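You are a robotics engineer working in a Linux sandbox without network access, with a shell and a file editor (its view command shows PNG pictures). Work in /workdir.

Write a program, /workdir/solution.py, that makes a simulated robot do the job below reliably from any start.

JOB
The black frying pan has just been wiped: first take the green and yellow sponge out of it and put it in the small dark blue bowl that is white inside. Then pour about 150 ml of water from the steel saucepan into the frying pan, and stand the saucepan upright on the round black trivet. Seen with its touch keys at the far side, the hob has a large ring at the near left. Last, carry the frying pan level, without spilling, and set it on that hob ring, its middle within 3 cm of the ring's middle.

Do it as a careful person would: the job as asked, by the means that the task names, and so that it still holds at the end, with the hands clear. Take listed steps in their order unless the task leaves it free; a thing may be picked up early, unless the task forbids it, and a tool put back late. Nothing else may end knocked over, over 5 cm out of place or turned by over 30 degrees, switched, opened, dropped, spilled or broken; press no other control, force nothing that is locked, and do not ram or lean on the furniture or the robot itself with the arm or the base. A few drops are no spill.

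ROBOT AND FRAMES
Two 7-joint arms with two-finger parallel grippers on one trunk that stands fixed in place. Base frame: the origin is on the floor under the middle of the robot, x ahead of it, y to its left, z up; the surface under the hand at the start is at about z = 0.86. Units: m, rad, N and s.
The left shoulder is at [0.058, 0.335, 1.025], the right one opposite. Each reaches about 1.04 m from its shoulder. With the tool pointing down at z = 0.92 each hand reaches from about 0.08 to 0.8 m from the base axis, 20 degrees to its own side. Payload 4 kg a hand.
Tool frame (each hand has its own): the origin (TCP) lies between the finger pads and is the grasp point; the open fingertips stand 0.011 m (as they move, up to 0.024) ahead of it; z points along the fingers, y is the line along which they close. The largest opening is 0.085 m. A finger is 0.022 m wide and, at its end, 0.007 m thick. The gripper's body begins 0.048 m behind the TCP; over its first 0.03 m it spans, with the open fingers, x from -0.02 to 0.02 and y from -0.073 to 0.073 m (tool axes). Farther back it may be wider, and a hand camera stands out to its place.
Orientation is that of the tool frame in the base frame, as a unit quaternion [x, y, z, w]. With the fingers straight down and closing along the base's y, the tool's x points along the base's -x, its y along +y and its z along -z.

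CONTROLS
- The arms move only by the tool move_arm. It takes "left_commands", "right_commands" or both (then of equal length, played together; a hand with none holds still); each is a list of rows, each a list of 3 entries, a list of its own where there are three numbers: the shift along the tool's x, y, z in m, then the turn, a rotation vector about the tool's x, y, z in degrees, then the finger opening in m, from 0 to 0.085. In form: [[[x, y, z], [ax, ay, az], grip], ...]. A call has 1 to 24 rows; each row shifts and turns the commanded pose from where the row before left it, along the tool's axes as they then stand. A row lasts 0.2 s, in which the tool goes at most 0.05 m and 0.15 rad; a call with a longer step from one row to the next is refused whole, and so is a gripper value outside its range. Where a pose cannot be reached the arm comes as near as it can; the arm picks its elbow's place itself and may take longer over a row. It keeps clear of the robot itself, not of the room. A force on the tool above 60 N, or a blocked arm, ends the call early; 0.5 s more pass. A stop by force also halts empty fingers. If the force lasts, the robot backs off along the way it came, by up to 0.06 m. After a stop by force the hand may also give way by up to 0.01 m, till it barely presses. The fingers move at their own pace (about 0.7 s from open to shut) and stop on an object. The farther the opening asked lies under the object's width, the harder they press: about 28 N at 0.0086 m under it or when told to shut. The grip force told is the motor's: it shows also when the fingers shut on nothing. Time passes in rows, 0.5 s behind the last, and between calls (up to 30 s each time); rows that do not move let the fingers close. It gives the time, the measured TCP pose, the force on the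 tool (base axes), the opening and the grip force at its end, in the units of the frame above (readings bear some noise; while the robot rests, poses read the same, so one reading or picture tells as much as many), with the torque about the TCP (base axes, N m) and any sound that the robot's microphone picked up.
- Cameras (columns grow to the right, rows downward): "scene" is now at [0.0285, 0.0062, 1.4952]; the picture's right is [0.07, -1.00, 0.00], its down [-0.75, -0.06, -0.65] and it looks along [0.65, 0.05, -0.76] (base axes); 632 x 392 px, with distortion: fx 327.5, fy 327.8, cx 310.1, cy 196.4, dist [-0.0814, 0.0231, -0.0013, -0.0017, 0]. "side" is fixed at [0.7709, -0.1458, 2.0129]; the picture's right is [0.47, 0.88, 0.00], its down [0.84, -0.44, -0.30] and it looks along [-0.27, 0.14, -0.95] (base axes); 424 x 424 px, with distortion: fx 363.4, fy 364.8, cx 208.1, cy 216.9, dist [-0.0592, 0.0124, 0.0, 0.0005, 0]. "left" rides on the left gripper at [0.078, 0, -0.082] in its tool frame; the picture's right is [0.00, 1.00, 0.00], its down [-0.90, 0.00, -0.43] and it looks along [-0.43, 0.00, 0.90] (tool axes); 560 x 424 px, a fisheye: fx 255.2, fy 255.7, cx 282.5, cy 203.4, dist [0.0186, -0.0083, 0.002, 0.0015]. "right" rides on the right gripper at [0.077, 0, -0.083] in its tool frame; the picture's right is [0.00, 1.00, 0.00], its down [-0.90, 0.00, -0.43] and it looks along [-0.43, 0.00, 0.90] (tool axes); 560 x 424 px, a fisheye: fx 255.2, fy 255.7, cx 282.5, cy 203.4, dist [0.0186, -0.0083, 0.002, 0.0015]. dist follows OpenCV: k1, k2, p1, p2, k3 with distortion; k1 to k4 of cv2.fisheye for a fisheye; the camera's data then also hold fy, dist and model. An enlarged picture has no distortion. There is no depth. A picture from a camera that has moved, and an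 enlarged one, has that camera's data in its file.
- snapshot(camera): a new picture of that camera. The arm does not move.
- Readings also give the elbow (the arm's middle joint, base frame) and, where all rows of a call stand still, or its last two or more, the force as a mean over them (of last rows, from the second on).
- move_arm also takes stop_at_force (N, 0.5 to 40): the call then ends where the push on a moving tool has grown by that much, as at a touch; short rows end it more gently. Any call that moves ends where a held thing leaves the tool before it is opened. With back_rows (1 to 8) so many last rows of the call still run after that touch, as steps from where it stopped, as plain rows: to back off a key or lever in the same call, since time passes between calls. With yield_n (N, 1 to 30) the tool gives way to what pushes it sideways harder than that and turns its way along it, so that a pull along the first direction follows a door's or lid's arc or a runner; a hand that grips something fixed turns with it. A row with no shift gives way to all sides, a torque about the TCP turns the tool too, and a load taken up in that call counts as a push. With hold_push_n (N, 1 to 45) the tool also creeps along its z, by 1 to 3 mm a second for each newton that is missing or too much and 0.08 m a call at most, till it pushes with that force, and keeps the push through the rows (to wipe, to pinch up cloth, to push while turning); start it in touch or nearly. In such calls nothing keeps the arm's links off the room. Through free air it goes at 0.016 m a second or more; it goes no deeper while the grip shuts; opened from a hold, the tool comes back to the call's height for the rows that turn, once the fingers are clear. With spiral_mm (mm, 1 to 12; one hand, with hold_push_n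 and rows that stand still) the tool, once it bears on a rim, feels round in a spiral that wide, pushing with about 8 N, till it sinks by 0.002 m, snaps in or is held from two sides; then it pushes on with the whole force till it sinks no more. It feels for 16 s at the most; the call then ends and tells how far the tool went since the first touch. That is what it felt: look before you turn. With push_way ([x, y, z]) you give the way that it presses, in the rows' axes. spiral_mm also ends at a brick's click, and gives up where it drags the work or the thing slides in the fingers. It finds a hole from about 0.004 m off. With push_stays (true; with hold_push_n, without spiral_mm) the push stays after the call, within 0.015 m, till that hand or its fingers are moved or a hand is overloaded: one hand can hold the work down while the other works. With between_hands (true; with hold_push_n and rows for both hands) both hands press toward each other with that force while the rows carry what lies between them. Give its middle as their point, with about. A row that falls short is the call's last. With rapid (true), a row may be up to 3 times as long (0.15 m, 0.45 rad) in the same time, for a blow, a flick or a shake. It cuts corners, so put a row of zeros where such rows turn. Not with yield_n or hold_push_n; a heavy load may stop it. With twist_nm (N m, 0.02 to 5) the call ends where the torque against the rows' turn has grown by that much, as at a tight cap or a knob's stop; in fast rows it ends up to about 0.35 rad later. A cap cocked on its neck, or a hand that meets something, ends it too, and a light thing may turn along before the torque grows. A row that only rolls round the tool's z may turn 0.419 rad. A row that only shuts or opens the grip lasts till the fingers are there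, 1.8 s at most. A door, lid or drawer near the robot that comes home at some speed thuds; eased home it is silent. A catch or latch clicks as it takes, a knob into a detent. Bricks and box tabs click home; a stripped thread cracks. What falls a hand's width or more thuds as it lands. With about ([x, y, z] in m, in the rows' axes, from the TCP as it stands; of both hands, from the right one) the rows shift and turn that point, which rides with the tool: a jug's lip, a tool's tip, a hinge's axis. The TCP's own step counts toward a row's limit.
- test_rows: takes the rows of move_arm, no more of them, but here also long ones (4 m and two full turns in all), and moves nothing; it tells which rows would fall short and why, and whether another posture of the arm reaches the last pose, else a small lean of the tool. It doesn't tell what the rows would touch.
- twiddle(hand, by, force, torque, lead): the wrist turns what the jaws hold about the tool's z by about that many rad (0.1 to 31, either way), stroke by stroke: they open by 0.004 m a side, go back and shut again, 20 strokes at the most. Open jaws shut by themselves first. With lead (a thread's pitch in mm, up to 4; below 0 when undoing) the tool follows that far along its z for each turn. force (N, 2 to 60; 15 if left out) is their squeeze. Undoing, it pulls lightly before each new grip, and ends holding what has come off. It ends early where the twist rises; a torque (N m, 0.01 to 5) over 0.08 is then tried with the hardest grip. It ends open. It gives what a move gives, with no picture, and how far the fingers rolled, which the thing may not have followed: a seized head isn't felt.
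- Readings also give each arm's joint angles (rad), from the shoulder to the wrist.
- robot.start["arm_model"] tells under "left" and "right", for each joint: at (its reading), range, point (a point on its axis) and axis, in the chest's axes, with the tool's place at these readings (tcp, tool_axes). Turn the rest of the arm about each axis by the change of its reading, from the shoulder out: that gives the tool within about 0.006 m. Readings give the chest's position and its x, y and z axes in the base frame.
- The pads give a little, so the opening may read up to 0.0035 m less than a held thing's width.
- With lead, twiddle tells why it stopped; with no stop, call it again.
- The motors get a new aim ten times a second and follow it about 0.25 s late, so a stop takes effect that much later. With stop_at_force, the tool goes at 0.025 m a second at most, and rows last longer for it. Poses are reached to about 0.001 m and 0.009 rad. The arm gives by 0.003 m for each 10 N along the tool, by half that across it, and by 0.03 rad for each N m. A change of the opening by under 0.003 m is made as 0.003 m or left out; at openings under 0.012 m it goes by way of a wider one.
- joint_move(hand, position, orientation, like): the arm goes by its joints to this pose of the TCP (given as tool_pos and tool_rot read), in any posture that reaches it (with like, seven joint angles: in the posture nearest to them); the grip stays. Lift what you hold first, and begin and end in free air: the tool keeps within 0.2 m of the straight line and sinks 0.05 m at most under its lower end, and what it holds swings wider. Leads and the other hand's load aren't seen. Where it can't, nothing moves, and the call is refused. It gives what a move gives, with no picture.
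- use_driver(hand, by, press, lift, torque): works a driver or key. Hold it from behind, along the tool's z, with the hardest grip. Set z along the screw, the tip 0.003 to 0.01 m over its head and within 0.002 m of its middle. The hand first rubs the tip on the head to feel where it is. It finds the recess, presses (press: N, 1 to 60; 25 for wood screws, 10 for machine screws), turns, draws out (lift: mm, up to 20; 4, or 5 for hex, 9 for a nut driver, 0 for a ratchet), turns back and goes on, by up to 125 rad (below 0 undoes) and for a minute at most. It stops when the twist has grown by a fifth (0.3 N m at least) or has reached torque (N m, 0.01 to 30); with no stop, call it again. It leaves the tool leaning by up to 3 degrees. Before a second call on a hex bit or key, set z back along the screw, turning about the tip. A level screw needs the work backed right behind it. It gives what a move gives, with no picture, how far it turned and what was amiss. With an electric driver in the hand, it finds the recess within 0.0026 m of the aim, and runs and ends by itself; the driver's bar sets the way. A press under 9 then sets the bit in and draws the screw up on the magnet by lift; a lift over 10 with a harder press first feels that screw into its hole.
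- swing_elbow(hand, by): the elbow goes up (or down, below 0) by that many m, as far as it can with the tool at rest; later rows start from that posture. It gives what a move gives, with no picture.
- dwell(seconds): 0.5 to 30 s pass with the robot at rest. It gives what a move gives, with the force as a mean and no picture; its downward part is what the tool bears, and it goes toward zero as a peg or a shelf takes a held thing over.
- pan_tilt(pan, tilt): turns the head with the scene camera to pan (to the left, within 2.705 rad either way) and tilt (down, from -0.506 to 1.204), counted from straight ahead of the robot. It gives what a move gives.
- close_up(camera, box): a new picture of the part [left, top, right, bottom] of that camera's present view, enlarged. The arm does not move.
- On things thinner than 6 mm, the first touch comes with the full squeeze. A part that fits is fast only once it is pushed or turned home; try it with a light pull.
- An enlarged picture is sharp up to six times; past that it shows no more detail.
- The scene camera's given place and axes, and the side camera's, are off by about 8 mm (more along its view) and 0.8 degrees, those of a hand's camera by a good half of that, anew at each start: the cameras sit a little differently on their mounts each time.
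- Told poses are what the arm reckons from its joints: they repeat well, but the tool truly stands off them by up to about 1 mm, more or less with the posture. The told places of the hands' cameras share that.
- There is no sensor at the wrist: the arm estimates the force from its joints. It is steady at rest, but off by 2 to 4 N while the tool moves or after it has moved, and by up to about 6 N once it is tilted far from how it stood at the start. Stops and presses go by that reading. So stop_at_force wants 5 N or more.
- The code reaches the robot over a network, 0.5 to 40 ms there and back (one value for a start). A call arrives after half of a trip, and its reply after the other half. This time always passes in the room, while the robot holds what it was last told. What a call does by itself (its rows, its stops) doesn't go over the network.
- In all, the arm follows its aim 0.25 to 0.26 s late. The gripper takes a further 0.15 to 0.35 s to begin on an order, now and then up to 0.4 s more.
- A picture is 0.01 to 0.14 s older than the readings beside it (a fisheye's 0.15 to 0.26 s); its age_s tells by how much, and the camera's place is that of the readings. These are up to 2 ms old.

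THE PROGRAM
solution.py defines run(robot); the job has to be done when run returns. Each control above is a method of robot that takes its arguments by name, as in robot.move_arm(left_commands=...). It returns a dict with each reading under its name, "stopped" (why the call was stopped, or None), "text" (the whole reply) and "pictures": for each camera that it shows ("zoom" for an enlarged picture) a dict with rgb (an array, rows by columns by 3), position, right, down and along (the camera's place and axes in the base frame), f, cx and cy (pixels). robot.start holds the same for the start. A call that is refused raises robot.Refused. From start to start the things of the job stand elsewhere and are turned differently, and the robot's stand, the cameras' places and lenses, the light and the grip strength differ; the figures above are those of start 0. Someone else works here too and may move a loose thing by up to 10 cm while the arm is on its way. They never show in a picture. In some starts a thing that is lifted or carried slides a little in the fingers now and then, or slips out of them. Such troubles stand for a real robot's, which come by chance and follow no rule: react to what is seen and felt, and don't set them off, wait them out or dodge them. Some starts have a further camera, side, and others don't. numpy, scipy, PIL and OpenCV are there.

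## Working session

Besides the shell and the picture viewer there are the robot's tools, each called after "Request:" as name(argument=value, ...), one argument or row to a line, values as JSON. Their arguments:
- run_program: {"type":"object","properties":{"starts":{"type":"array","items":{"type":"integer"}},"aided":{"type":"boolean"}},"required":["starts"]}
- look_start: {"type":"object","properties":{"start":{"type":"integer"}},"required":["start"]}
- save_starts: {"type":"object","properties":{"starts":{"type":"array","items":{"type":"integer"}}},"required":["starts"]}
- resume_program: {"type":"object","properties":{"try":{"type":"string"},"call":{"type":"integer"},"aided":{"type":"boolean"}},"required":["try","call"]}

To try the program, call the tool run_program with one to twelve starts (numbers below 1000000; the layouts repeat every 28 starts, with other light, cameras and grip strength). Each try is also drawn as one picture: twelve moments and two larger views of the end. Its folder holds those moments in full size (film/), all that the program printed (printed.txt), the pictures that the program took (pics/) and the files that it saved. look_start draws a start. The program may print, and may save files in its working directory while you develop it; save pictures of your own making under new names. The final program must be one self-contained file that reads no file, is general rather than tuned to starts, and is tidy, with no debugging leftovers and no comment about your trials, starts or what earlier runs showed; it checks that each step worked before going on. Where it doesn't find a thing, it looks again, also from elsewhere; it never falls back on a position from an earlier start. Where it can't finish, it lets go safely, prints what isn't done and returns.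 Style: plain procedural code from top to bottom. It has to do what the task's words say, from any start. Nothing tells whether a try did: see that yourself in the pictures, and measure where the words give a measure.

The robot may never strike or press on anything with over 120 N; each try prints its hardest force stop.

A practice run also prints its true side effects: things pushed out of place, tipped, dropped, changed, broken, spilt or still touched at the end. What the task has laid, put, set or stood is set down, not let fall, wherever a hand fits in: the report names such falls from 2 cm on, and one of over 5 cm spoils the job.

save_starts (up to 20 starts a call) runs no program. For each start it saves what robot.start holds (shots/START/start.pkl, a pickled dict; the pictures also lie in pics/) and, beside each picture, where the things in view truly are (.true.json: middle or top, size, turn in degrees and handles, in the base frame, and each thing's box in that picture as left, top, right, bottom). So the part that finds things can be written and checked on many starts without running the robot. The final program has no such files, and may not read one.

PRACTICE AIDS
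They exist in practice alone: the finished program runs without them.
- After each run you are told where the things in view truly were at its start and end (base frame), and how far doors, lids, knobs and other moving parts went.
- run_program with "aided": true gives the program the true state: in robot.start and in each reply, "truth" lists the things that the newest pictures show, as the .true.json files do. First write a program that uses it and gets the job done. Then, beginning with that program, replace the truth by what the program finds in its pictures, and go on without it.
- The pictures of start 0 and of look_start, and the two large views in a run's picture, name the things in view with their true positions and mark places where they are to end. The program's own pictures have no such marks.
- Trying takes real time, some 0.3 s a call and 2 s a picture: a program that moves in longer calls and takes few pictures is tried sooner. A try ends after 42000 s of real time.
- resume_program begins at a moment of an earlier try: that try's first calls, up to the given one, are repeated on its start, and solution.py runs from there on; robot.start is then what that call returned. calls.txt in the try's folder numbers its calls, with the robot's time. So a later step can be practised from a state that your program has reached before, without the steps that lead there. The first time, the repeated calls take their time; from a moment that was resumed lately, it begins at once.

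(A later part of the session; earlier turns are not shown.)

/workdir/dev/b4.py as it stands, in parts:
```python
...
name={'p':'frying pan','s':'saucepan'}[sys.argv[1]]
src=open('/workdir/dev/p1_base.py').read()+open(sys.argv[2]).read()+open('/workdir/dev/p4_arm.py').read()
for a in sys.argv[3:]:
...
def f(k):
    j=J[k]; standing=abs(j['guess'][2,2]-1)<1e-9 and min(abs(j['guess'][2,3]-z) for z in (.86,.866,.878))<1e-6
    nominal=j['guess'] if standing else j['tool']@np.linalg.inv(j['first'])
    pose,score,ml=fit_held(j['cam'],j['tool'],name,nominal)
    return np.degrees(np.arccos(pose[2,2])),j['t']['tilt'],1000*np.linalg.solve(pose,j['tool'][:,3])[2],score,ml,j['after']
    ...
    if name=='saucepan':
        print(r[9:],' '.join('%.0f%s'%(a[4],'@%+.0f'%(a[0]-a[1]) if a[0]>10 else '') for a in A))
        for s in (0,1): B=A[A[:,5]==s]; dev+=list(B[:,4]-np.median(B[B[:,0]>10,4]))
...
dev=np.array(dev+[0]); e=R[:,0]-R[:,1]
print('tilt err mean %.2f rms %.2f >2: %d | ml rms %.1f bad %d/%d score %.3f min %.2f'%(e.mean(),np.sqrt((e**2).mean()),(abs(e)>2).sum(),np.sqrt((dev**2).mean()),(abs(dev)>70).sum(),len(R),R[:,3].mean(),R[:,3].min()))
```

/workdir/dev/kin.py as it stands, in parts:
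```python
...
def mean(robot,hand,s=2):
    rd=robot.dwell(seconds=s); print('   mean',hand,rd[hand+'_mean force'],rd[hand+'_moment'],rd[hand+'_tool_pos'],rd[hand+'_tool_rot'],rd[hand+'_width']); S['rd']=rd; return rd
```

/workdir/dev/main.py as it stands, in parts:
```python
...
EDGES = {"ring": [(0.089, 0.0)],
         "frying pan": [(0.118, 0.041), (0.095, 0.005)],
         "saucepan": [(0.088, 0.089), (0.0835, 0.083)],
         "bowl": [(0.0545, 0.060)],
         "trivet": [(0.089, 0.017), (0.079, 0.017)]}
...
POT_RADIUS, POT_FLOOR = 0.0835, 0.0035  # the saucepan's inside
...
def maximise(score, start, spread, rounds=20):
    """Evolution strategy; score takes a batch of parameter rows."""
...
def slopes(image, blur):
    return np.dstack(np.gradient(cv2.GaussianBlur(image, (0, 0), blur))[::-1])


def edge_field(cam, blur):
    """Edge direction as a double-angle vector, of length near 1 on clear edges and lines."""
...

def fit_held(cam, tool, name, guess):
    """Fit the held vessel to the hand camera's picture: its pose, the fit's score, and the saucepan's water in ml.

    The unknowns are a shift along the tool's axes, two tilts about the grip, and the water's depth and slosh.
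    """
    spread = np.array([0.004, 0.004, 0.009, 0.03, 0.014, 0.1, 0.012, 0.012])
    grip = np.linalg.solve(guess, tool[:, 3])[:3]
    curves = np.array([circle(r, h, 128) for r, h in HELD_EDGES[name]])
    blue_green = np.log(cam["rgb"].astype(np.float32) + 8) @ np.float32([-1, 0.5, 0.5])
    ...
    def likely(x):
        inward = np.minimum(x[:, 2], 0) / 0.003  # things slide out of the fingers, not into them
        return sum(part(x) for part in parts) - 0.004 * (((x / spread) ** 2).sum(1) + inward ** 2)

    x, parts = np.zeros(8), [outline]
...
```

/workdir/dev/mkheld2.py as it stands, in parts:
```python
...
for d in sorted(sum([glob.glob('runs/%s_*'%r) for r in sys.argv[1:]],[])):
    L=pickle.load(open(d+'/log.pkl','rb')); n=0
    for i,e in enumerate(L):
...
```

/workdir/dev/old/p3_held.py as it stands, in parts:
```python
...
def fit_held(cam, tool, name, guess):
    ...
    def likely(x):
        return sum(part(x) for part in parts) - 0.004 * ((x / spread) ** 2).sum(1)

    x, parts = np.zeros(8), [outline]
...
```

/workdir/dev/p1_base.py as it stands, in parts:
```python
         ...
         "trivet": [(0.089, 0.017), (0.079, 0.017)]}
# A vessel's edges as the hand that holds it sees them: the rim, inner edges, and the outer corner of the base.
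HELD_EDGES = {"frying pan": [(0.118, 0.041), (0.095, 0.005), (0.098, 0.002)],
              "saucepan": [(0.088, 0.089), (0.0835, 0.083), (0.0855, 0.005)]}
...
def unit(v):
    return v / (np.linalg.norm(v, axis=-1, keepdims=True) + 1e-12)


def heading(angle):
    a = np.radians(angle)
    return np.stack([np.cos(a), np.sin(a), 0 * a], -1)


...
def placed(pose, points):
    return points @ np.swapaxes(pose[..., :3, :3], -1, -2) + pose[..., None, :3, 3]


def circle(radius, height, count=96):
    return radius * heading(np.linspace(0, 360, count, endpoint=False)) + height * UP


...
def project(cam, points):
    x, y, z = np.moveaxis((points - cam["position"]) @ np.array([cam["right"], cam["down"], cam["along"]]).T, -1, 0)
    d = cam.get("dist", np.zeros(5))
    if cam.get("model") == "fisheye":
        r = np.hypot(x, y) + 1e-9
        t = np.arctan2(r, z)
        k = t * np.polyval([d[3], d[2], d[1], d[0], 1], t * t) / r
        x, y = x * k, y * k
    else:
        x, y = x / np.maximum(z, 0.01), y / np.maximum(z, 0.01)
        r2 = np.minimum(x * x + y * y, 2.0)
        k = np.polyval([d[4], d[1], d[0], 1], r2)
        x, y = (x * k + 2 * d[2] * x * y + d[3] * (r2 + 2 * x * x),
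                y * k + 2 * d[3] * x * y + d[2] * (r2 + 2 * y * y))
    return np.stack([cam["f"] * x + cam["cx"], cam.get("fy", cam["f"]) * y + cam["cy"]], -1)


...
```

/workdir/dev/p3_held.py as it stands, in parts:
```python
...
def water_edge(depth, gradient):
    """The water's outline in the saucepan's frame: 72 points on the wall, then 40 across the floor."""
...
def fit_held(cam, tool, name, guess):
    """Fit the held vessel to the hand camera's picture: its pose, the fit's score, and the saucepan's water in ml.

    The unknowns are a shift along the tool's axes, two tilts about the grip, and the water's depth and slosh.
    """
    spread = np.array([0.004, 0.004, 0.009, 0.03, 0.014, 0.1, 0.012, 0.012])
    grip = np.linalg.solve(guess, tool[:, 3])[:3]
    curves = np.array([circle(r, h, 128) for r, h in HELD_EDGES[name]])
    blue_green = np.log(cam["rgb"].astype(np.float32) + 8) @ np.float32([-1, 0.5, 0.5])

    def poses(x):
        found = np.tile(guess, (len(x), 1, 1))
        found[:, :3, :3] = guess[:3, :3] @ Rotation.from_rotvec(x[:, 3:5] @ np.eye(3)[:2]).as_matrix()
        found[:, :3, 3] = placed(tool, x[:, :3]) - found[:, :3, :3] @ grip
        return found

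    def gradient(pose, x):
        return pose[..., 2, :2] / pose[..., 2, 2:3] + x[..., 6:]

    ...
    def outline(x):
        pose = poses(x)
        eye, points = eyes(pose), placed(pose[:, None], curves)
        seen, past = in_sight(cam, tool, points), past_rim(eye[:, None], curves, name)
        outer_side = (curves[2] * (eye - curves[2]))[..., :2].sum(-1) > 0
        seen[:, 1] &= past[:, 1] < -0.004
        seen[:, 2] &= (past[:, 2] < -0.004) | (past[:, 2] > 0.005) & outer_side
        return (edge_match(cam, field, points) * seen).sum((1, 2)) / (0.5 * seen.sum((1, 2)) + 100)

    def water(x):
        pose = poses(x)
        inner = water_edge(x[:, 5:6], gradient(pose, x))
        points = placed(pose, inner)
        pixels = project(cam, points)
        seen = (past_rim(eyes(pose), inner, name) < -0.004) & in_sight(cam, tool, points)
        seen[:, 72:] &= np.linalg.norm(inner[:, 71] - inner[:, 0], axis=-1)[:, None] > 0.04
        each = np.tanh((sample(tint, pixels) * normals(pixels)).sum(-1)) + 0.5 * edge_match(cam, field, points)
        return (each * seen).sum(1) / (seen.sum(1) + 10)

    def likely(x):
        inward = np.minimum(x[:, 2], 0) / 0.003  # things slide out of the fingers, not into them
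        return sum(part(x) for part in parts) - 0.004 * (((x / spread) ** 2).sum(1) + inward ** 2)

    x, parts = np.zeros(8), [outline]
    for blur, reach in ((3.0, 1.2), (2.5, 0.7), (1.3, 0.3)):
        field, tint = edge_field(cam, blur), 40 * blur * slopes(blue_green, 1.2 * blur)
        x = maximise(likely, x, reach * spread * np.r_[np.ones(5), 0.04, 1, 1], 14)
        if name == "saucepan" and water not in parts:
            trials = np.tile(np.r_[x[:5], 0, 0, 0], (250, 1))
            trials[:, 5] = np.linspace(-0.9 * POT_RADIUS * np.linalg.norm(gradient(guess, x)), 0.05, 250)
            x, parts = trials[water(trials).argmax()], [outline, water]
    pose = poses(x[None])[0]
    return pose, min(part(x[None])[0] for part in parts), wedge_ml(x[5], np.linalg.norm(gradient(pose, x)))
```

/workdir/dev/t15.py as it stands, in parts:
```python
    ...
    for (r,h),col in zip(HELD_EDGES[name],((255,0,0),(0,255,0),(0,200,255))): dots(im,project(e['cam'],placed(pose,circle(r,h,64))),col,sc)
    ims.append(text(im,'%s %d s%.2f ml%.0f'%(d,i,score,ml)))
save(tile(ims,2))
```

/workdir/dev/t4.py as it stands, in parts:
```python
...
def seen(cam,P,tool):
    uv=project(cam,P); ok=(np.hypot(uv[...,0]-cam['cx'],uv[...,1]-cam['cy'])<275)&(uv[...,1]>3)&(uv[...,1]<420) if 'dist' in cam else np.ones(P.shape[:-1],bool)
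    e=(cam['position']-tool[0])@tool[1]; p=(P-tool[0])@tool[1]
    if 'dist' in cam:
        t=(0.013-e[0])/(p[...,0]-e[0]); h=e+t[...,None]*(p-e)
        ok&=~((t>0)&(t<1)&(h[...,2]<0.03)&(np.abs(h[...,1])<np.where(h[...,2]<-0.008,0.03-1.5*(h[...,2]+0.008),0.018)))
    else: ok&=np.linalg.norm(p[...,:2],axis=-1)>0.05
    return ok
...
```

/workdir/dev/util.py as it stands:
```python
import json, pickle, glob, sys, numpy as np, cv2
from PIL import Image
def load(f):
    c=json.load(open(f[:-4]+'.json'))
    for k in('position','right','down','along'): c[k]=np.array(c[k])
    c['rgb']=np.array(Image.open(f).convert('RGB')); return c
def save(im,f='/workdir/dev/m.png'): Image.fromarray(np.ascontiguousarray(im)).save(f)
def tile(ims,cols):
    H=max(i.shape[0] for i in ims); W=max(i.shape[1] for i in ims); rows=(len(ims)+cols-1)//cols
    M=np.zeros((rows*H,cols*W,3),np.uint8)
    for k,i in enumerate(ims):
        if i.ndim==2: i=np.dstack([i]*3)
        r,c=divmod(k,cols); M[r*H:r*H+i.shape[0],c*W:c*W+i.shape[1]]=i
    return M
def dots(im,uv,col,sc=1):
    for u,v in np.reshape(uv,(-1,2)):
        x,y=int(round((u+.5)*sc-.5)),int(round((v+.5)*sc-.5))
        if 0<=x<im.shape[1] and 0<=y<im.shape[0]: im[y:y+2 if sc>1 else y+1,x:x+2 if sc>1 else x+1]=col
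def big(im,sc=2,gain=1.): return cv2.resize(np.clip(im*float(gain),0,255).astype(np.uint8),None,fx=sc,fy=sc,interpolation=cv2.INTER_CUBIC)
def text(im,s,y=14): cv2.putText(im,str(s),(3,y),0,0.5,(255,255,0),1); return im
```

```bash
cd /workdir; A='(past[:, 2] < -0.004) | (past[:, 2] > 0.005)=>(past[:, 2] > 0.005)'; B='seen[:, 1] &= past[:, 1] < -0.004=>seen[:, 1] &= (past[:, 1] < -0.004) & (name == "saucepan")'; python3 dev/b4.py p dev/p3_held.py | tail -1;  python3 dev/b4.py p dev/p3_held.py "$A" "$B"; python3 dev/b4.py p dev/p3_held.py "$A" "$B" '0.03, 0.014=>0.03, 0.03'
```

```text
tilt err mean -1.25 rms 2.63 >2: 49 | ml rms 0.0 bad 0/156 score 0.705 min 0.49
110 39:1/0 32:1/1 32:0/0 31:9/10 31:1/2 31:1/1 32:1/1 31:2/3 31:4/4 39:0/0 31:1/0 31:1/1
111 42:2/0 36:0/0 36:0/0 36:9/9 51:3/5 41:0/5 44:3/6 44:1/0 41:2/5 35:1/5 33:3/5 28:2/8 42:1/0 43:3/5 28:1/8 42:1/0 41:3/5 57:1/8 44:0/0 41:3/5 54:1/7 47:1/0 41:3/5 44:3/7 45:0/0 39:3/5 44:4/7 44:0/0 41:3/5 43:3/6
112 31:1/0 32:0/0 32:0/0 33:0/0 32:8/9 35:1/2 35:0/1 35:1/2 35:1/2 33:3/3
113 32:1/0 32:1/1 32:1/0 32:1/1 32:10/10 31:2/2 32:1/2 33:1/2 32:3/3 32:5/5 34:1/0 49:0/0 33:0/0 31:1/1 31:1/1
114 33:0/0 32:1/0 33:1/0 32:9/9 40:3/5 40:4/6 41:4/6 42:4/6 34:1/7 54:2/8 33:1/0 37:2/4 38:2/4
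115 39:1/0 34:8/9 41:3/5 43:3/6 40:1/0 39:2/4 40:2/4 39:3/4 38:3/5 40:5/7 31:1/0 31:1/1 34:3/2
116 33:1/0 31:8/9 32:0/0 31:0/0 33:0/1 31:1/1 31:2/3 31:3/4
117 34:0/0 31:8/9 32:0/1 46:1/0 37:0/0 46:1/1 36:0/0 34:0/1 35:0/1 36:0/1 34:1/1 34:3/2
118 33:1/0 31:1/1 32:1/0 32:1/1 32:9/10 33:0/1 34:1/1 34:1/2 35:2/2 38:4/4
119 43:1/0 34:0/0 33:1/1 34:1/1 35:9/9 34:1/2 36:2/2 36:2/2 35:3/2 45:0/0 31:1/1 31:2/2
120 31:1/0 32:8/9 32:0/0 32:0/0 32:0/1 32:1/2 32:2/3 32:3/4
121 37:1/0 35:1/1 35:0/1 35:9/10 44:3/6 36:1/0 37:3/5 38:3/5 41:2/6 36:1/0 40:3/5 43:3/6 48:3/8
tilt err mean -0.80 rms 1.86 >2: 34 | ml rms 0.0 bad 0/156 score 0.479 min 0.24
110 40:1/0 33:1/1 33:0/0 32:9/10 32:1/2 32:0/1 33:1/1 32:2/3 32:3/4 39:0/0 33:1/0 31:1/1
111 40:2/0 36:0/0 36:0/0 36:9/9 49:3/5 33:5/5 28:6/6 44:1/0 36:4/5 36:4/5 47:2/5 27:3/8 42:1/0 36:4/5 39:6/8 42:1/0 38:4/5 37:7/8 44:0/0 34:4/5 38:5/7 47:1/0 38:4/5 38:5/7 45:0/0 37:4/5 37:6/7 44:0/0 35:4/5 37:5/6
112 32:1/0 33:1/0 32:0/0 34:0/0 33:8/9 35:1/2 35:0/1 35:1/2 35:1/2 33:3/3
113 33:1/0 32:1/1 33:1/0 32:1/1 33:9/10 36:1/2 32:1/2 34:1/2 32:2/3 32:4/5 34:1/0 49:0/0 33:1/0 32:1/1 31:1/1
114 33:0/0 32:1/0 33:1/0 37:8/9 39:4/5 37:5/6 37:5/6 36:6/6 37:6/7 38:7/8 34:1/0 36:3/4 36:3/4
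115 41:1/0 34:8/9 36:4/5 39:4/6 41:1/0 38:2/4 37:3/4 36:3/4 37:4/5 38:5/7 31:1/0 31:1/1 34:3/2
116 33:1/0 31:8/9 35:1/0 32:0/0 34:0/1 32:1/1 34:2/3 32:3/4
117 34:0/0 32:8/9 32:0/1 48:1/0 37:1/0 45:2/1 37:1/0 35:0/1 35:0/1 36:0/1 36:1/1 34:3/2
118 33:1/0 33:1/1 33:1/0 32:1/1 33:9/10 33:0/1 34:1/1 35:1/2 36:1/2 38:4/4
119 44:1/0 34:0/0 33:1/1 35:1/1 35:9/9 34:1/2 37:2/2 37:2/2 37:2/2 45:0/0 31:1/1 31:2/2
120 31:1/0 32:8/9 32:1/0 34:1/0 32:0/1 34:1/2 33:2/3 33:3/4
121 38:1/0 35:1/1 36:0/1 36:9/10 39:4/6 36:1/0 36:3/5 35:4/5 36:5/6 37:1/0 39:4/5 39:4/6 39:6/8
tilt err mean -0.37 rms 1.07 >2: 6 | ml rms 0.0 bad 0/156 score 0.491 min 0.27
```

```bash
cd /workdir; cp dev/p3_held.py dev/old/p3_held_022.py; cp dev/p1_base.py dev/old/p1_base_022.py; cp dev/p4_arm.py dev/old/p4_arm_022.py; cp dev/p5_job.py dev/old/p5_job_022.py; python3 - <<'E'
p='dev/p1_base.py'; s=open(p).read()
s=s.replace('''# A vessel's edges as the hand that holds it sees them: the rim, inner edges, and the outer corner of the base.
HELD_EDGES = {"frying pan": [(0.118, 0.041), (0.095, 0.005), (0.098, 0.002)],''','''# A held vessel's edges that water doesn't hide: the rim, its inner edge if it has one, and the base's outer corner.
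HELD_EDGES = {"frying pan": [(0.118, 0.041), (0.098, 0.002)],''')
open(p,'w').write(s)
p='dev/p3_held.py'; s=open(p).read()
s=s.replace('''        outer_side = (curves[2] * (eye - curves[2]))[..., :2].sum(-1) > 0
        seen[:, 1] &= past[:, 1] < -0.004
        seen[:, 2] &= (past[:, 2] < -0.004) | (past[:, 2] > 0.005) & outer_side
''','''        outer_side = (curves[-1] * (eye - curves[-1]))[..., :2].sum(-1) > 0
        seen[:, 1:-1] &= past[:, 1:-1] < -0.004
        seen[:, -1] &= (past[:, -1] > 0.005) & outer_side
''')
open(p,'w').write(s)
E
python3 dev/b4.py s dev/p3_held.py '0.03, 0.014=>0.03, 0.03' '0.004, 0.004, 0.009=>0.005, 0.005, 0.009' '(3.0, 1.2), (2.5, 0.7)=>(4.0, 1.4), (2.5, 0.7)';  python3 dev/b4.py p dev/p3_held.py '0.03, 0.014=>0.03, 0.03' '0.004, 0.004, 0.009=>0.005, 0.005, 0.009' '(3.0, 1.2), (2.5, 0.7)=>(4.0, 1.4), (2.5, 0.7)' | tail -1
python3 - <<'E'
import pickle,numpy as np
exec(open('/workdir/dev/p1_base.py').read())
for j in pickle.load(open('/workdir/dev/held2.pkl','rb')):
    if j['name']=='frying pan' and j['t']['tilt']==0 and j['w']<0.005:
        c=np.array(j['t']['centre'])-0.0745*heading(j['t']['yaw']); T=j['tool']; d=unit(np.r_[-T[:2,2],0]); v=T[:3,3]-c
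        h=T[2,3]-(j['t']['centre'][2]-0.037)
        print('(%.1f %.1f h%.0f)'%(1000*(v@d-(h-0.033)*np.tan(np.radians(32))),1000*np.cross(d,v)[2],1000*h),end=' ')
E
```

```text
110 454 446 440 491 500 498 470@-1 469@-1 307@-0 306 280 291
111 447 439 457 477 452 430@-1 430@-1 299@-1 221 319 324
112 414 376 398 416 409 404 380@+1 385@-1 231@-1 243 227 229
113 693 486 455 476 484 463 483 443@+1 449@-0 295@-1 281 273 276
114 394 380 426 376 385 394 367@-1 380@-1 216@-0 165 186 184
115 400 401 406 416 408 404 417@+1 430@-0 277@+0 222 230 250 230
116 514 404 413 413 421 402@-1 405@-1 259@-0 234 241 226 238 275
117 367 16 346 367 357 368@-1 380@-1 217@-0 172 161 171 180
118 410 419 404 431 442 427 395@+1 402@-1 245@-0 252 225 249
119 598 454 397 435 453 447 424@-0 887@+1 260@-1 231 257
120 456 440 428 464 458 438@-1 449@-0 283@-0 284 277 278 265
121 433 474 443 416 461 476 411@-2 419@-1 265@-1 232 242 227
tilt err mean -0.17 rms 0.84 >2: 3 | ml rms 65.7 bad 11/145 score 0.416 min 0.23
tilt err mean -0.40 rms 1.07 >2: 5 | ml rms 0.0 bad 0/156 score 0.494 min 0.31
(111.7 0.2 h33) (111.2 0.4 h34) (111.7 3.4 h33) (112.0 4.0 h34) (111.0 -3.8 h35) (111.1 -4.8 h36) (112.0 -3.9 h35) (111.8 -3.7 h33) (111.8 -3.5 h33) (111.8 -2.6 h33) (111.9 -4.6 h33) (111.3 3.6 h33) (111.0 5.0 h34) (112.1 2.0 h33) (111.3 1.6 h34) (111.6 2.0 h35) (111.5 2.4 h34) (111.0 2.3 h36) (110.8 2.3 h34) (109.4 1.6 h35) (112.1 -0.4 h33) (110.8 2.8 h53) (111.0 0.7 h34) (111.3 -0.8 h34) (110.6 2.1 h35) (110.7 1.5 h35) (112.1 1.6 h33) (112.5 -1.5 h34) (111.2 1.3 h35) (112.1 1.4 h32) (111.5 1.5 h32) (111.1 2.1 h33) (112.0 2.0 h33) (112.1 3.6 h33) (110.3 3.8 h54) (111.4 4.9 h34) (111.2 3.9 h34) (112.4 -0.6 h33) (112.1 -1.8 h34) (111.3 4.6 h35) (110.8 5.1 h36) (110.9 2.8 h34) (111.6 -0.2 h33) (111.4 -1.9 h34) (111.8 -2.2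 h33) (112.3 -0.3 h34) (112.4 1.6 h35) (112.3 -1.1 h34) 
```

```bash
cd /workdir; grep "held sauce" runs/022_start119/log.txt | cut -c1-130; cat > dev/t16.py <<'E'
import sys,time,glob; sys.path.insert(0,'/workdir/dev')
from util import *
src=''.join(open('/workdir/dev/'+f).read() for f in('p1_base.py','p3_held.py','p4_arm.py'))
src=src.replace("    pose = poses(x[None])[0]\n","    pose = poses(x[None])[0]\n    globals().update(W=placed(pose,water_edge(x[None,5:6],gradient(pose,x)[None])[0]),SC=[round(p(x[None])[0],2) for p in parts],X=x)\n")
exec(src)
ims=[]
for a in sys.argv[2:]:
  d,ii=a.split(':'); L=pickle.load(open('runs/'+d+'/log.pkl','rb'))
  for i in map(int,ii.split(',')):
    e=L[i]; _,name,tool,guess,first=[c for c in e['calls'] if c[0]=='held'][0]
    pose,score,ml=fit_held(e['cam'],tool,name,guess); sc=float(sys.argv[1])
    im=big(e['cam']['rgb'],sc,1.0)
    for (r,h),col in zip(HELD_EDGES[name],((255,0,0),(0,255,0),(0,200,255))): dots(im,project(e['cam'],placed(pose,circle(r,h,128))),col,sc)
    if name=='saucepan': dots(im,project(e['cam'],W),(255,0,255),sc)
    print(d,i,SC,np.round(X*1000).astype(int))
    ims.append(text(im,'%s %d s%.2f ml%.0f'%(d,i,score,ml)))
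save(tile(ims,2))
E
python3 dev/t16.py 1.4 022_start119:19,26,27,28
```

```text
  #19 t 119 held saucepan score 0.38 sag -1.6 6.6 z 57 tilt 4.1 true 0 foot 0.86 w 0.004 fz 1.5 ml 252 brim 51.7
  #20 t 124 held saucepan score 0.38 sag -1.4 2.8 z 60 tilt 3.2 true 0 foot 0.896 w 0.004 fz -9.4 ml 205 brim 55.2
  #21 t 130 held saucepan score 0.29 sag -1.1 4.0 z 69 tilt 3.7 true 2 foot 0.891 w 0.004 fz -9.3 ml 248 brim 52.0
  #22 t 138 held saucepan score 0.34 sag -0.6 3.0 z 75 tilt 1.8 true 3 foot 0.887 w 0.004 fz -8.3 ml 438 brim 41.3
  #23 t 146 held saucepan score 0.37 sag 0.8 2.2 z 72 tilt 1.6 true 4 foot 0.894 w 0.004 fz -9.1 ml 441 brim 41.1
  #25 t 154 held saucepan score 0.38 sag 0.4 2.0 z 71 tilt 0.5 true 2 foot 0.922 w 0.004 fz -8.1 ml 438 brim 41.3
  #26 t 165 held saucepan score 0.29 sag 0.1 1.4 z 69 tilt 28.6 true 30 foot 0.919 w 0.004 fz -8.6 ml 421 brim 42.0
  #27 t 170 held saucepan score 0.27 sag 0.5 1.4 z 69 tilt 37.0 true 38 foot 0.882 w 0.004 fz -8.9 ml 424 brim 41.9
  #28 t 196 held saucepan score 0.27 sag 0.4 0.6 z 69 tilt 28.8 true 30 foot 0.918 w 0.004 fz -7.4 ml 259 brim 51.2
  #30 t 223 held saucepan score 0.45 sag -0.7 1.6 z 78 tilt 1.5 true 2 foot 0.886 w 0.0043 fz -7.2 ml 218 brim 54.2
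  #31 t 231 held saucepan score 0.39 sag -0.2 0.5 z 75 tilt 1.3 true 3 foot 0.89 w 0.0043 fz -7.1 ml 240 brim 52.5
022_start119 19 [np.float64(0.25), np.float64(0.67)] [-6 -3 -2 37 15 28 -8 -6]
022_start119 26 [np.float64(0.24), np.float64(0.67)] [  1  -1  -1 -10 -14  16   4  -1]
022_start119 27 [np.float64(0.28), np.float64(0.65)] [ 1  0  0 10  7 11  2  5]
022_start119 28 [np.float64(0.24), np.float64(0.86)] [ 0  1  0 -2 -9  4 -5  5]
```

View /workdir/dev/m.png

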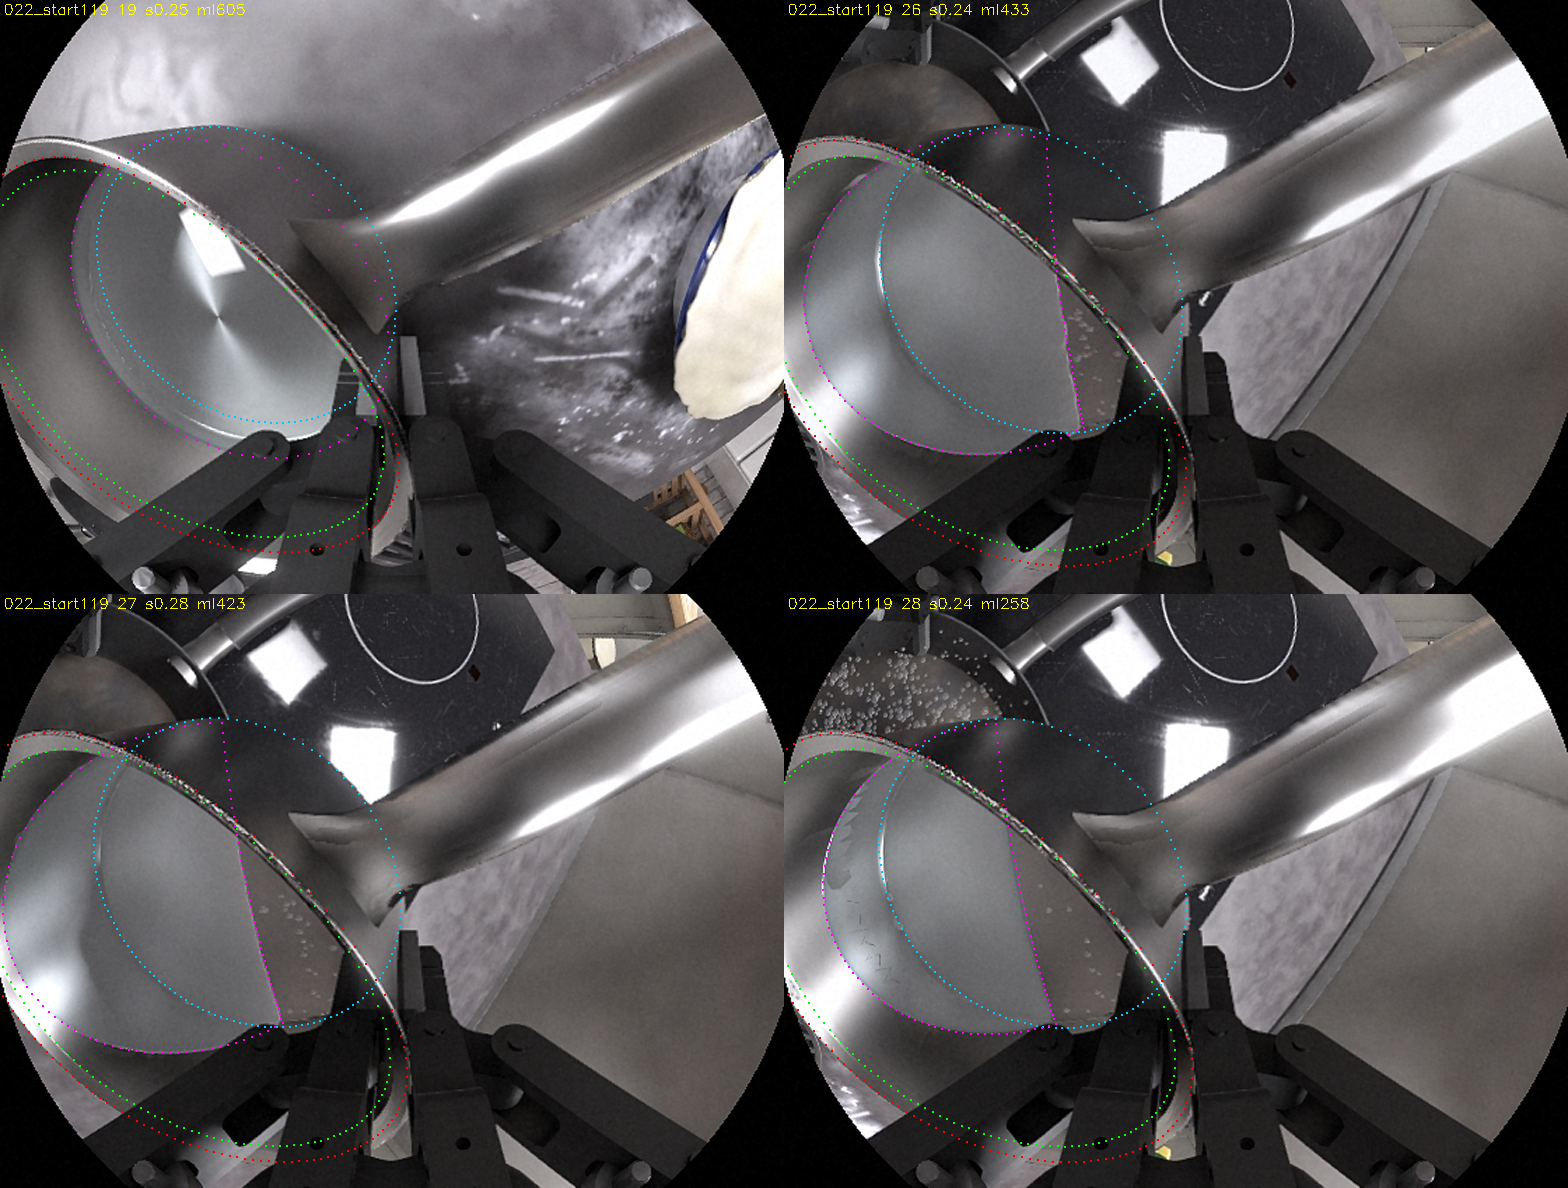

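```bash
cd /workdir; python3 - <<'E'
p='dev/p3_held.py'; s=open(p).read()
a=s.index("    x, parts = np.zeros(8), [outline]"); b=s.index("    pose = poses(x[None])[0]")
s=s[:a]+'''    x, parts = np.zeros(8), [outline, water] if name == "saucepan" else [outline]
    for blur, reach in ((3.5, 1.2), (2.5, 0.7), (1.3, 0.3)):
        field, tint = edge_field(cam, blur), 40 * blur * slopes(blue_green, 1.2 * blur)
        trials = np.tile(x, (250, 1))
        trials[:, 5] = np.linspace(-0.9 * POT_RADIUS * np.linalg.norm(gradient(guess, x)), 0.05, 250)
        x = maximise(likely, trials[likely(trials).argmax()], reach * spread * np.r_[np.ones(5), 0.04, 1, 1], 14)
'''+s[b:]
s=s.replace("min(part(x[None])[0] for part in parts)","np.mean([part(x[None]) for part in parts])")
open('dev/p3b.py','w').write(s)
p='dev/b4.py'; s=open(p).read()
s=s.replace("'%.0f%s'%(a[4],","'%.0f(%.0f)%s'%(a[4],100*a[3],")
open(p,'w').write(s)
E
python3 dev/b4.py s dev/p3b.py '0.03, 0.014=>0.03, 0.02';  python3 dev/b4.py p dev/p3b.py '0.03, 0.014=>0.03, 0.02' | tail -1
```

```text
110 453(45) 446(48) 439(43) 490(46) 502(47) 497(47) 470(48)@-1 468(42)@-1 307(58)@-1 302(49) 282(48) 290(47)
111 447(44) 438(47) 454(45) 481(52) 451(53) 426(54)@-1 430(49)@-1 298(58)@-1 223(47) 325(47) 321(50)
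112 401(46) 376(51) 398(48) 422(49) 413(48) 405(49) 379(50)@+1 385(53)@-1 232(58)@-1 234(49) 222(49) 234(48)
113 454(46) 490(49) 455(52) 475(53) 488(51) 461(50) 484(52) 444(57)@+0 450(59)@-0 295(63)@-1 284(55) 274(53) 284(59)
114 379(52) 381(54) 425(54) 370(56) 383(60) 391(59) 897(37)@-1 380(62)@-1 215(70)@-0 165(61) 189(60) 188(59)
115 401(55) 417(56) 410(50) 416(49) 413(50) 411(53) 416(59)@+0 430(61)@-0 277(69)@+0 220(50) 230(57) 247(61) 235(65)
116 512(43) 402(47) 421(46) 410(44) 419(46) 402(54)@-1 405(52)@-1 259(61)@-0 235(46) 248(45) 227(49) 245(46) 272(48)
117 362(51) 398(62) 343(58) 365(54) 359(52) 369(65)@-1 381(66)@-1 217(70)@-0 168(54) 159(55) 170(58) 176(58)
118 418(47) 416(51) 405(47) 433(49) 436(48) 427(50) 395(51)@+1 401(49)@-1 245(58)@-0 251(49) 228(49) 253(51)
119 601(46) 448(48) 419(44) 438(46) 454(47) 446(46) 424(46)@+0 429(46)@-1 259(56)@-1 232(50) 255(51)
120 422(53) 440(51) 431(50) 462(53) 458(55) 439(58)@-1 448(62)@-0 282(66)@-0 283(55) 276(55) 274(55) 259(54)
121 423(48) 474(51) 466(48) 428(51) 467(52) 475(52) 411(52)@-2 419(46)@-1 264(59)@-1 229(49) 236(49) 234(48)
tilt err mean -0.24 rms 0.82 >2: 1 | ml rms 65.9 bad 11/145 score 0.522 min 0.37
tilt err mean -0.58 rms 1.42 >2: 18 | ml rms 0.0 bad 0/156 score 0.485 min 0.26
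```

```bash
cd /workdir; python3 - <<'E'
p='dev/p3_held.py'; s=open(p).read()
s=s.replace("min(part(x[None])[0] for part in parts)","np.mean([part(x[None]) for part in parts])")
s=s.replace("(each * seen).sum(1) / (seen.sum(1) + 10)","(each * seen).sum(1) / (0.5 * seen.sum(1) + 35)")
s=s.replace("0.03, 0.014, 0.1,",'0.03, 0.014 if name == "saucepan" else 0.03, 0.1,')
s=s.replace('''            trials[:, 5] = np.linspace(-0.9 * POT_RADIUS * np.linalg.norm(gradient(guess, x)), 0.05, 250)
''','''            trials[:, 5] = np.linspace(0.005, EDGES[name][1][1], 250) - POT_RADIUS * np.linalg.norm(gradient(guess, x))
''')
open('dev/p3b.py','w').write(s)
E
python3 dev/b4.py s dev/p3b.py; python3 dev/b4.py s dev/p3b.py '(3.0, 1.2), (2.5, 0.7)=>(4.0, 1.4), (2.5, 0.7)' '0.014 if=>0.03 if'
```

```text
110 463(37) 439(40) 448(36) 486(38) 501(40) 493(40) 469(50)@-1 468(45)@-1 311(63)@-1 291(42) 289(42) 291(40)
111 451(35) 432(40) 475(38) 489(44) 452(46) 425(54)@-2 429(51)@-1 298(62)@-1 225(40) 321(40) 325(42)
112 411(40) 372(44) 385(39) 422(42) 415(42) 410(42) 381(53)@+0 387(58)@-1 232(65)@-1 241(42) 230(41) 231(40)
113 682(36) 493(43) 454(46) 474(46) 488(44) 459(44) 486(46) 444(61)@+0 450(64)@-1 296(70)@-2 286(48) 270(47) 288(53)
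114 392(44) 397(46) 431(47) 373(48) 381(52) 392(52) 366(67)@-1 380(67)@-1 215(78)@-0 160(53) 186(53) 195(51)
115 399(47) 419(48) 408(42) 417(41) 414(42) 429(45) 414(60)@+0 429(64)@-0 277(73)@+0 217(43) 235(50) 250(53) 233(56)
116 516(36) 404(40) 412(38) 413(37) 423(39) 401(55)@-1 403(55)@-1 258(66)@-1 235(39) 250(37) 230(41) 249(39) 274(40)
117 362(44) 428(54) 356(51) 360(47) 356(45) 370(70)@-1 381(72)@-1 217(79)@-0 170(47) 158(48) 169(51) 169(52)
118 417(40) 417(43) 403(40) 434(41) 451(41) 424(43) 392(54)@+0 404(53)@-1 245(65)@-0 250(42) 231(41) 254(43)
119 547(36) 449(40) 521(36) 435(38) 458(39) 463(38) 427(48)@+0 427(47)@-1 259(62)@-1 231(42) 250(42)
120 455(45) 438(43) 428(43) 463(46) 460(48) 440(60)@-1 448(65)@-0 282(71)@-0 283(48) 278(48) 274(47) 256(47)
121 424(39) 488(43) 444(42) 434(44) 486(44) 485(44) 410(56)@-2 431(50)@-1 265(66)@-1 229(43) 237(42) 233(40)
tilt err mean -0.31 rms 0.83 >2: 2 | ml rms 35.5 bad 5/145 score 0.478 min 0.35
110 448(37) 443(40) 443(37) 483(39) 506(40) 494(40) 470(50)@-1 470(45)@-1 311(63)@-1 290(42) 288(41) 292(40)
111 446(36) 441(40) 454(38) 482(45) 454(47) 427(54)@-2 430(51)@-1 299(62)@-1 226(40) 315(39) 321(42)
112 416(40) 369(44) 398(41) 422(41) 412(42) 406(44) 381(53)@+0 386(58)@-1 230(65)@-1 235(43) 218(42) 234(40)
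113 691(34) 476(43) 452(46) 467(45) 476(44) 470(45) 480(45) 443(61)@+1 449(64)@-1 296(70)@-2 276(48) 270(47) 285(53)
114 386(44) 393(46) 447(48) 372(48) 382(53) 394(52) 366(67)@-1 380(67)@-1 215(78)@-0 147(53) 188(52) 197(52)
115 401(46) 419(48) 406(43) 416(41) 409(42) 408(44) 417(60)@+1 430(64)@-0 277(73)@+0 215(43) 235(50) 248(52) 236(56)
116 520(35) 403(40) 414(39) 414(37) 425(38) 400(55)@-1 401(55)@-1 258(66)@-1 229(39) 243(37) 227(40) 237(39) 275(40)
117 360(43) 397(55) 356(51) 360(46) 359(46) 369(70)@-1 380(72)@-1 217(79)@-0 171(47) 159(48) 167(51) 175(52)
118 418(41) 420(44) 400(39) 430(42) 436(41) 427(43) 393(54)@+0 402(54)@-1 245(65)@-0 247(41) 226(41) 251(42)
119 598(36) 449(40) 402(37) 435(38) 450(39) 452(38) 428(48)@-0 422(48)@-1 260(62)@-1 246(44) 256(43)
120 445(46) 439(43) 431(42) 464(46) 460(49) 440(60)@-1 449(65)@-0 282(71)@-1 284(48) 274(48) 276(47) 268(48)
121 445(39) 473(44) 452(42) 433(44) 466(45) 494(45) 411(56)@-2 429(50)@-2 266(66)@-1 230(43) 251(43) 225(40)
tilt err mean -0.22 rms 0.89 >2: 3 | ml rms 36.1 bad 6/145 score 0.479 min 0.34
```

```bash
cd /workdir; python3 - <<'E'
s=open('dev/p3b.py').read()
s=s.replace('0.004, 0.004, 0.009, 0.03, 0.014 if name == "saucepan" else 0.03, 0.1,','0.005, 0.005, 0.009, tilt_spread, tilt_spread, 0.1,')
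s=s.replace("def fit_held(cam, tool, name, guess):","def fit_held(cam, tool, name, guess, tilt_spread):")
s=s.replace('''        inward = np.minimum(x[:, 2], 0) / 0.003  # things slide out of the fingers, not into them
        return sum(part(x) for part in parts) - 0.004 * (((x / spread) ** 2).sum(1) + inward ** 2)
''','''        return sum(part(x) for part in parts) - 0.004 * ((x / spread) ** 2).sum(1)
''')
s=s.replace('(3.0, 1.2), (2.5, 0.7)','(3.5, 1.2), (2.5, 0.7)')
open('dev/p3b.py','w').write(s)
E
cat > dev/b5.py <<'E'
# sequential benchmark: standing reference, then tracking
import sys,time,glob; sys.path.insert(0,'/workdir/dev')
from util import *
from multiprocessing import Pool
name={'p':'frying pan','s':'saucepan'}[sys.argv[1]]
src=open('/workdir/dev/p1_base.py').read()+open(sys.argv[2]).read()+open('/workdir/dev/p4_arm.py').read()+'\nTS=0.025\nT0=0.006\n'
for a in sys.argv[3:]:
    x,y=a.split('=>'); assert x in src,x; src=src.replace(x,y)
exec(src)
J=[j for j in pickle.load(open('dev/held2.pkl','rb')) if j['name']==name]
def f(run):
    out=[]
    for j in J:
        if j['run']!=run: continue
        standing=abs(j['guess'][2,2]-1)<1e-9 and min(abs(j['guess'][2,3]-z) for z in (.86,.866,.878))<1e-6
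        cam,tool=dict(j['cam']),j['tool']
        if standing:
            mount=np.linalg.solve(tool,np.r_[cam['position'],1])[:3]
            pose,score,ml=fit_held(cam,tool,name,j['guess'],T0)
            hold=np.linalg.solve(j['guess'],tool); err=np.linalg.solve(tool,(j['guess']-pose)@hold[:,3])[:3]
            out.append((0,0,np.nan,score,ml,j['after'],*(1000*err))); hold=j['first']
        else:
            cam['position']=tool[:3,3]+tool[:3,:3]@(mount+err)
            pose,score,ml=fit_held(cam,tool,name,tool@np.linalg.inv(hold),TS); hold=np.linalg.solve(pose,tool)
            d=1000*np.linalg.solve(j['first'],hold)[:3,3]
            out.append((np.degrees(np.arccos(pose[2,2])),j['t']['tilt'],1000*hold[2,3],score,ml,j['after'],*d))
    return np.array(out)
cv2.setNumThreads(1)
runs=sorted({j['run'] for j in J}); dev=[]
with Pool() as p: RR=p.map(f,runs)
for r,A in zip(runs,RR):
    print(r[9:],' '.join('[%.0f,%.0f,%.0f%s]'%(*a[6:],'|%.0f'%a[4] if name=='saucepan' else '') if np.isnan(a[2]) else '%.0f,%.0f,%.0f:%+.0f%s'%(*a[6:],a[0]-a[1],'|%.0f'%a[4] if a[0]>20 else '') for a in A).replace('-0','0').replace('+0','0'))
    if name=='saucepan':
        for s in (0,1): B=A[A[:,5]==s]; dev+=list(B[:,4]-np.median(B[B[:,0]>10,4]))
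R=np.vstack(RR); dev=np.array(dev+[0]); e=(R[:,0]-R[:,1])[~np.isnan(R[:,2])]
print('tilt err mean %.2f rms %.2f >2: %d | ml rms %.1f bad %d/%d score %.3f min %.2f'%(e.mean(),np.sqrt((e**2).mean()),(abs(e)>2).sum(),np.sqrt((dev**2).mean()),(abs(dev)>70).sum(),len(R),R[:,3].mean(),R[:,3].min()))
E
python3 dev/b5.py s dev/p3b.py; python3 dev/b5.py p dev/p3b.py | cut -c1-200
```

```text
110 [2,1,7|454] -2,-4,1:0 -3,0,-3:0 -3,-1,-2:-1 -2,-4,2:0 -2,-4,2:0 -2,-4,-1:-1|469 -2,-5,0:-1|467 -2,-4,-3:-1|310 -1,-5,-1:-1 -2,-4,-1:0 -2,-5,0:0
111 [6,-6,5|453] 0,3,-3:-1 -1,2,-1:-1 -1,1,0:-1 -1,1,-1:-1 0,1,0:-1|428 -1,2,-3:-1|427 -1,2,-2:-1|299 -1,1,-2:-1 0,2,-3:0 0,1,0:-1
112 [0,2,-2|505] -2,-4,3:+1 -3,0,-1:+2 -3,-1,-1:-3 -2,-6,7:-1 -3,-5,6:0 -2,-6,11:+1|379 -2,-4,5:-1|386 -2,-5,5:-1|231 -3,-3,3:+1 -2,-2,2:+1 -2,-5,4:-2
113 [-2,0,5|465] -1,-1,-2:0 -1,-1,-3:-1 -1,0,-2:-1 -1,-2,-5:0 -1,-1,-3:-2 -1,-1,-4:-1 -2,0,-4:0|444 -2,-1,-6:0|450 -1,0,-8:-1|295 -1,0,-8:-1 -1,-2,-12:0 -2,-2,-11:0
114 [3,-1,-3|383] -1,0,-4:-1 -1,0,-10:0 -1,-2,-6:+1 0,-3,-4:-1 0,-2,-5:-1 1,-3,-4:-1|369 1,-2,-6:-1|381 0,-3,-5:0|215 0,-1,-7:0 0,-2,-6:0 0,-2,-1:+2
115 [3,1,-6|401] 3,-1,-4:-1 2,0,-2:0 2,1,0:0 3,1,0:0 3,1,0:0 2,2,0:+1|416 3,2,-2:0|428 2,1,-2:0|278 2,1,-2:0 3,1,0:+1 3,1,0:0 3,1,-1:-1
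116 [2,-5,1|506] -2,2,4:+1 -3,1,3:-1 -2,1,3:0 -2,1,3:-1 -2,2,3:-1|397 -2,1,3:-1|401 -2,1,3:-1|258 -2,-1,2:+1 -2,-3,-2:+2 -3,0,2:+1 -3,-3,-1:0 -2,1,3:-1
117 [1,5,-1|378] -1,1,-9:0 -1,0,-10:0 -1,0,-13:+1 -1,1,-12:+1 -1,0,-12:-1|369 -1,1,-13:-1|380 -1,1,-12:0|217 -1,0,-14:0 -1,0,-12:-1 -1,0,-13:-1 -1,-1,-13:0
118 [0,3,4|399] -3,0,-2:+1 -3,0,-1:-1 -3,0,-2:-1 -2,-2,0:0 -3,0,-1:-1 -3,-1,-1:0|398 -3,-1,-4:-1|402 -3,-1,-2:0|245 -3,-1,-2:0 -3,0,-3:0 -3,-1,-2:0
119 [4,4,5|542] -1,-3,5:+1 -1,1,-2:0 -1,-1,1:0 -1,-2,3:0 -1,-5,6:0 -1,-6,7:0|425 -1,-4,4:-1|428 -1,-4,4:-1|262 -2,-1,-4:0 -2,-5,1:-1
120 [4,-3,-7|449] -3,-2,-1:+1 -3,-1,-2:0 -2,-2,-1:-1 -2,-3,-1:-1 -3,-1,-4:-1|440 -2,-1,-2:0|448 -2,-2,-1:-1|282 -2,-2,-2:0 -2,-2,-2:0 -2,-1,-4:-1 -2,-1,-3:-1
121 [2,0,5|431] -2,1,-7:-1 -3,2,-6:-1 -3,0,-2:0 -3,-2,1:+1 -3,-1,-1:0 -3,-1,-3:-1|411 -3,-2,-2:-1|423 -2,-2,-2:-1|264 -3,-1,-3:0 -3,1,-4:+1 -3,-1,-3:-1
tilt err mean -0.31 rms 0.88 >2: 2 | ml rms 33.2 bad 10/145 score 0.482 min 0.35
110 [-1,4,-4] -2,-1,-4:0 -2,-1,-5:+1 -2,-1,-5:-1 -2,-1,-5:-1 -2,-1,-6:-1 -2,0,-5:0 -2,-1,-4:-1 -2,-1,-4:-1 [-6,4,-4] 2,1,1:+1 2,1,2:0
111 [1,4,-7] 13,-3,-7:0 12,-3,-7:+1 12,-4,-11:-1 13,-5,-17:-2 12,-6,-15:-1 12,-6,-16:-1 [12,-1,-14] 2,0,-5:-1 1,-1,-5:-1 1,-2,-4:0 1,-2,-5:-1 [10,-1,-12] 2,0,-6:-1 2,-1,-4:-1 [11,0,-12] 1,0,-5:-1 1,-1
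112 [-4,0,6] 1,1,0:0 0,1,-4:+1 0,1,-4:0 0,1,-4:-1 -3,0,-8:-2 -2,0,-6:-1 -2,0,-6:-1 -2,0,-6:-1 -1,2,-1:0
113 [-1,-2,2] -1,0,-2:0 -1,0,-4:+1 -2,-1,-7:0 -2,-1,-8:-1 -2,-1,-8:-1 -3,-1,-9:-2 -2,-1,-7:-1 -3,-1,-9:-2 -3,-1,-7:-1 [-1,-2,0] -3,1,-22:0 [-2,-2,1] -2,0,-6:+1 -2,0,-7:-1
114 [0,1,4] 0,-1,-2:+1 0,-2,-3:+1 -2,-3,-7:-1 -2,-4,-12:-2 -3,-4,-8:-1 -2,-4,-9:-1 -3,-5,-9:0 -1,-4,-8:0 -2,-4,-7:0 [1,1,3] 0,1,-6:-1 0,1,-6:-1
115 [6,6,-1] 1,1,-3:0 0,-1,-9:-2 0,-1,-11:-2 [2,6,-1] -1,-1,-10:-2 -1,-1,-10:-1 -2,-1,-7:0 -2,-1,-7:-1 0,0,-4:-1 [3,8,-3] 1,1,-3:0 1,1,-3:+1
116 [2,-2,-1] 0,0,-1:-1 0,0,-2:+1 0,0,-1:0 0,0,-3:-1 0,0,-2:0 0,0,-3:-1 0,0,-2:-1
117 [-6,0,-1] 0,-1,-2:-1 -2,-2,-3:-1 -3,1,-20:+1 [-8,-2,-3] -2,2,-13:0 [-9,0,-3] -1,0,-1:0 -1,0,-1:0 -1,0,-2:0 -1,0,-2:0 -2,0,0:+1
118 [3,1,3] 1,0,-3:0 1,0,-3:+1 0,-1,-5:-1 1,0,-3:-1 1,0,-4:-1 2,0,-7:-1 1,0,-10:-2 1,0,-10:-1 3,1,-12:-1
119 [-6,5,-7] -1,0,-3:0 -1,-1,-5:0 -1,-1,-4:0 -1,-1,-5:0 -3,-1,-7:-1 -2,-1,-14:-1 -3,-2,-16:0 -3,-2,-14:0 [-5,5,-10] 0,0,0:0 -2,-1,-2:+1
120 [3,-2,3] 1,0,-2:-1 1,0,-2:+1 1,0,-4:+1 1,0,-4:0 1,0,-5:-1 1,0,-5:-2 1,1,-3:-1
121 [-1,2,-1] -1,0,-3:0 -1,0,-3:-1 -2,0,-5:-1 -1,-1,-9:-2 [-4,3,1] -1,-1,-9:-2 -1,-2,-9:-1 -2,-2,-9:-1 [-1,2,0] -1,-1,-9:-1 -1,-2,-9:-1 -1,-2,-9:-1
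tilt err mean -0.60 rms 0.98 >2: 1 | ml rms 0.0 bad 0/156 score 0.497 min 0.38
```

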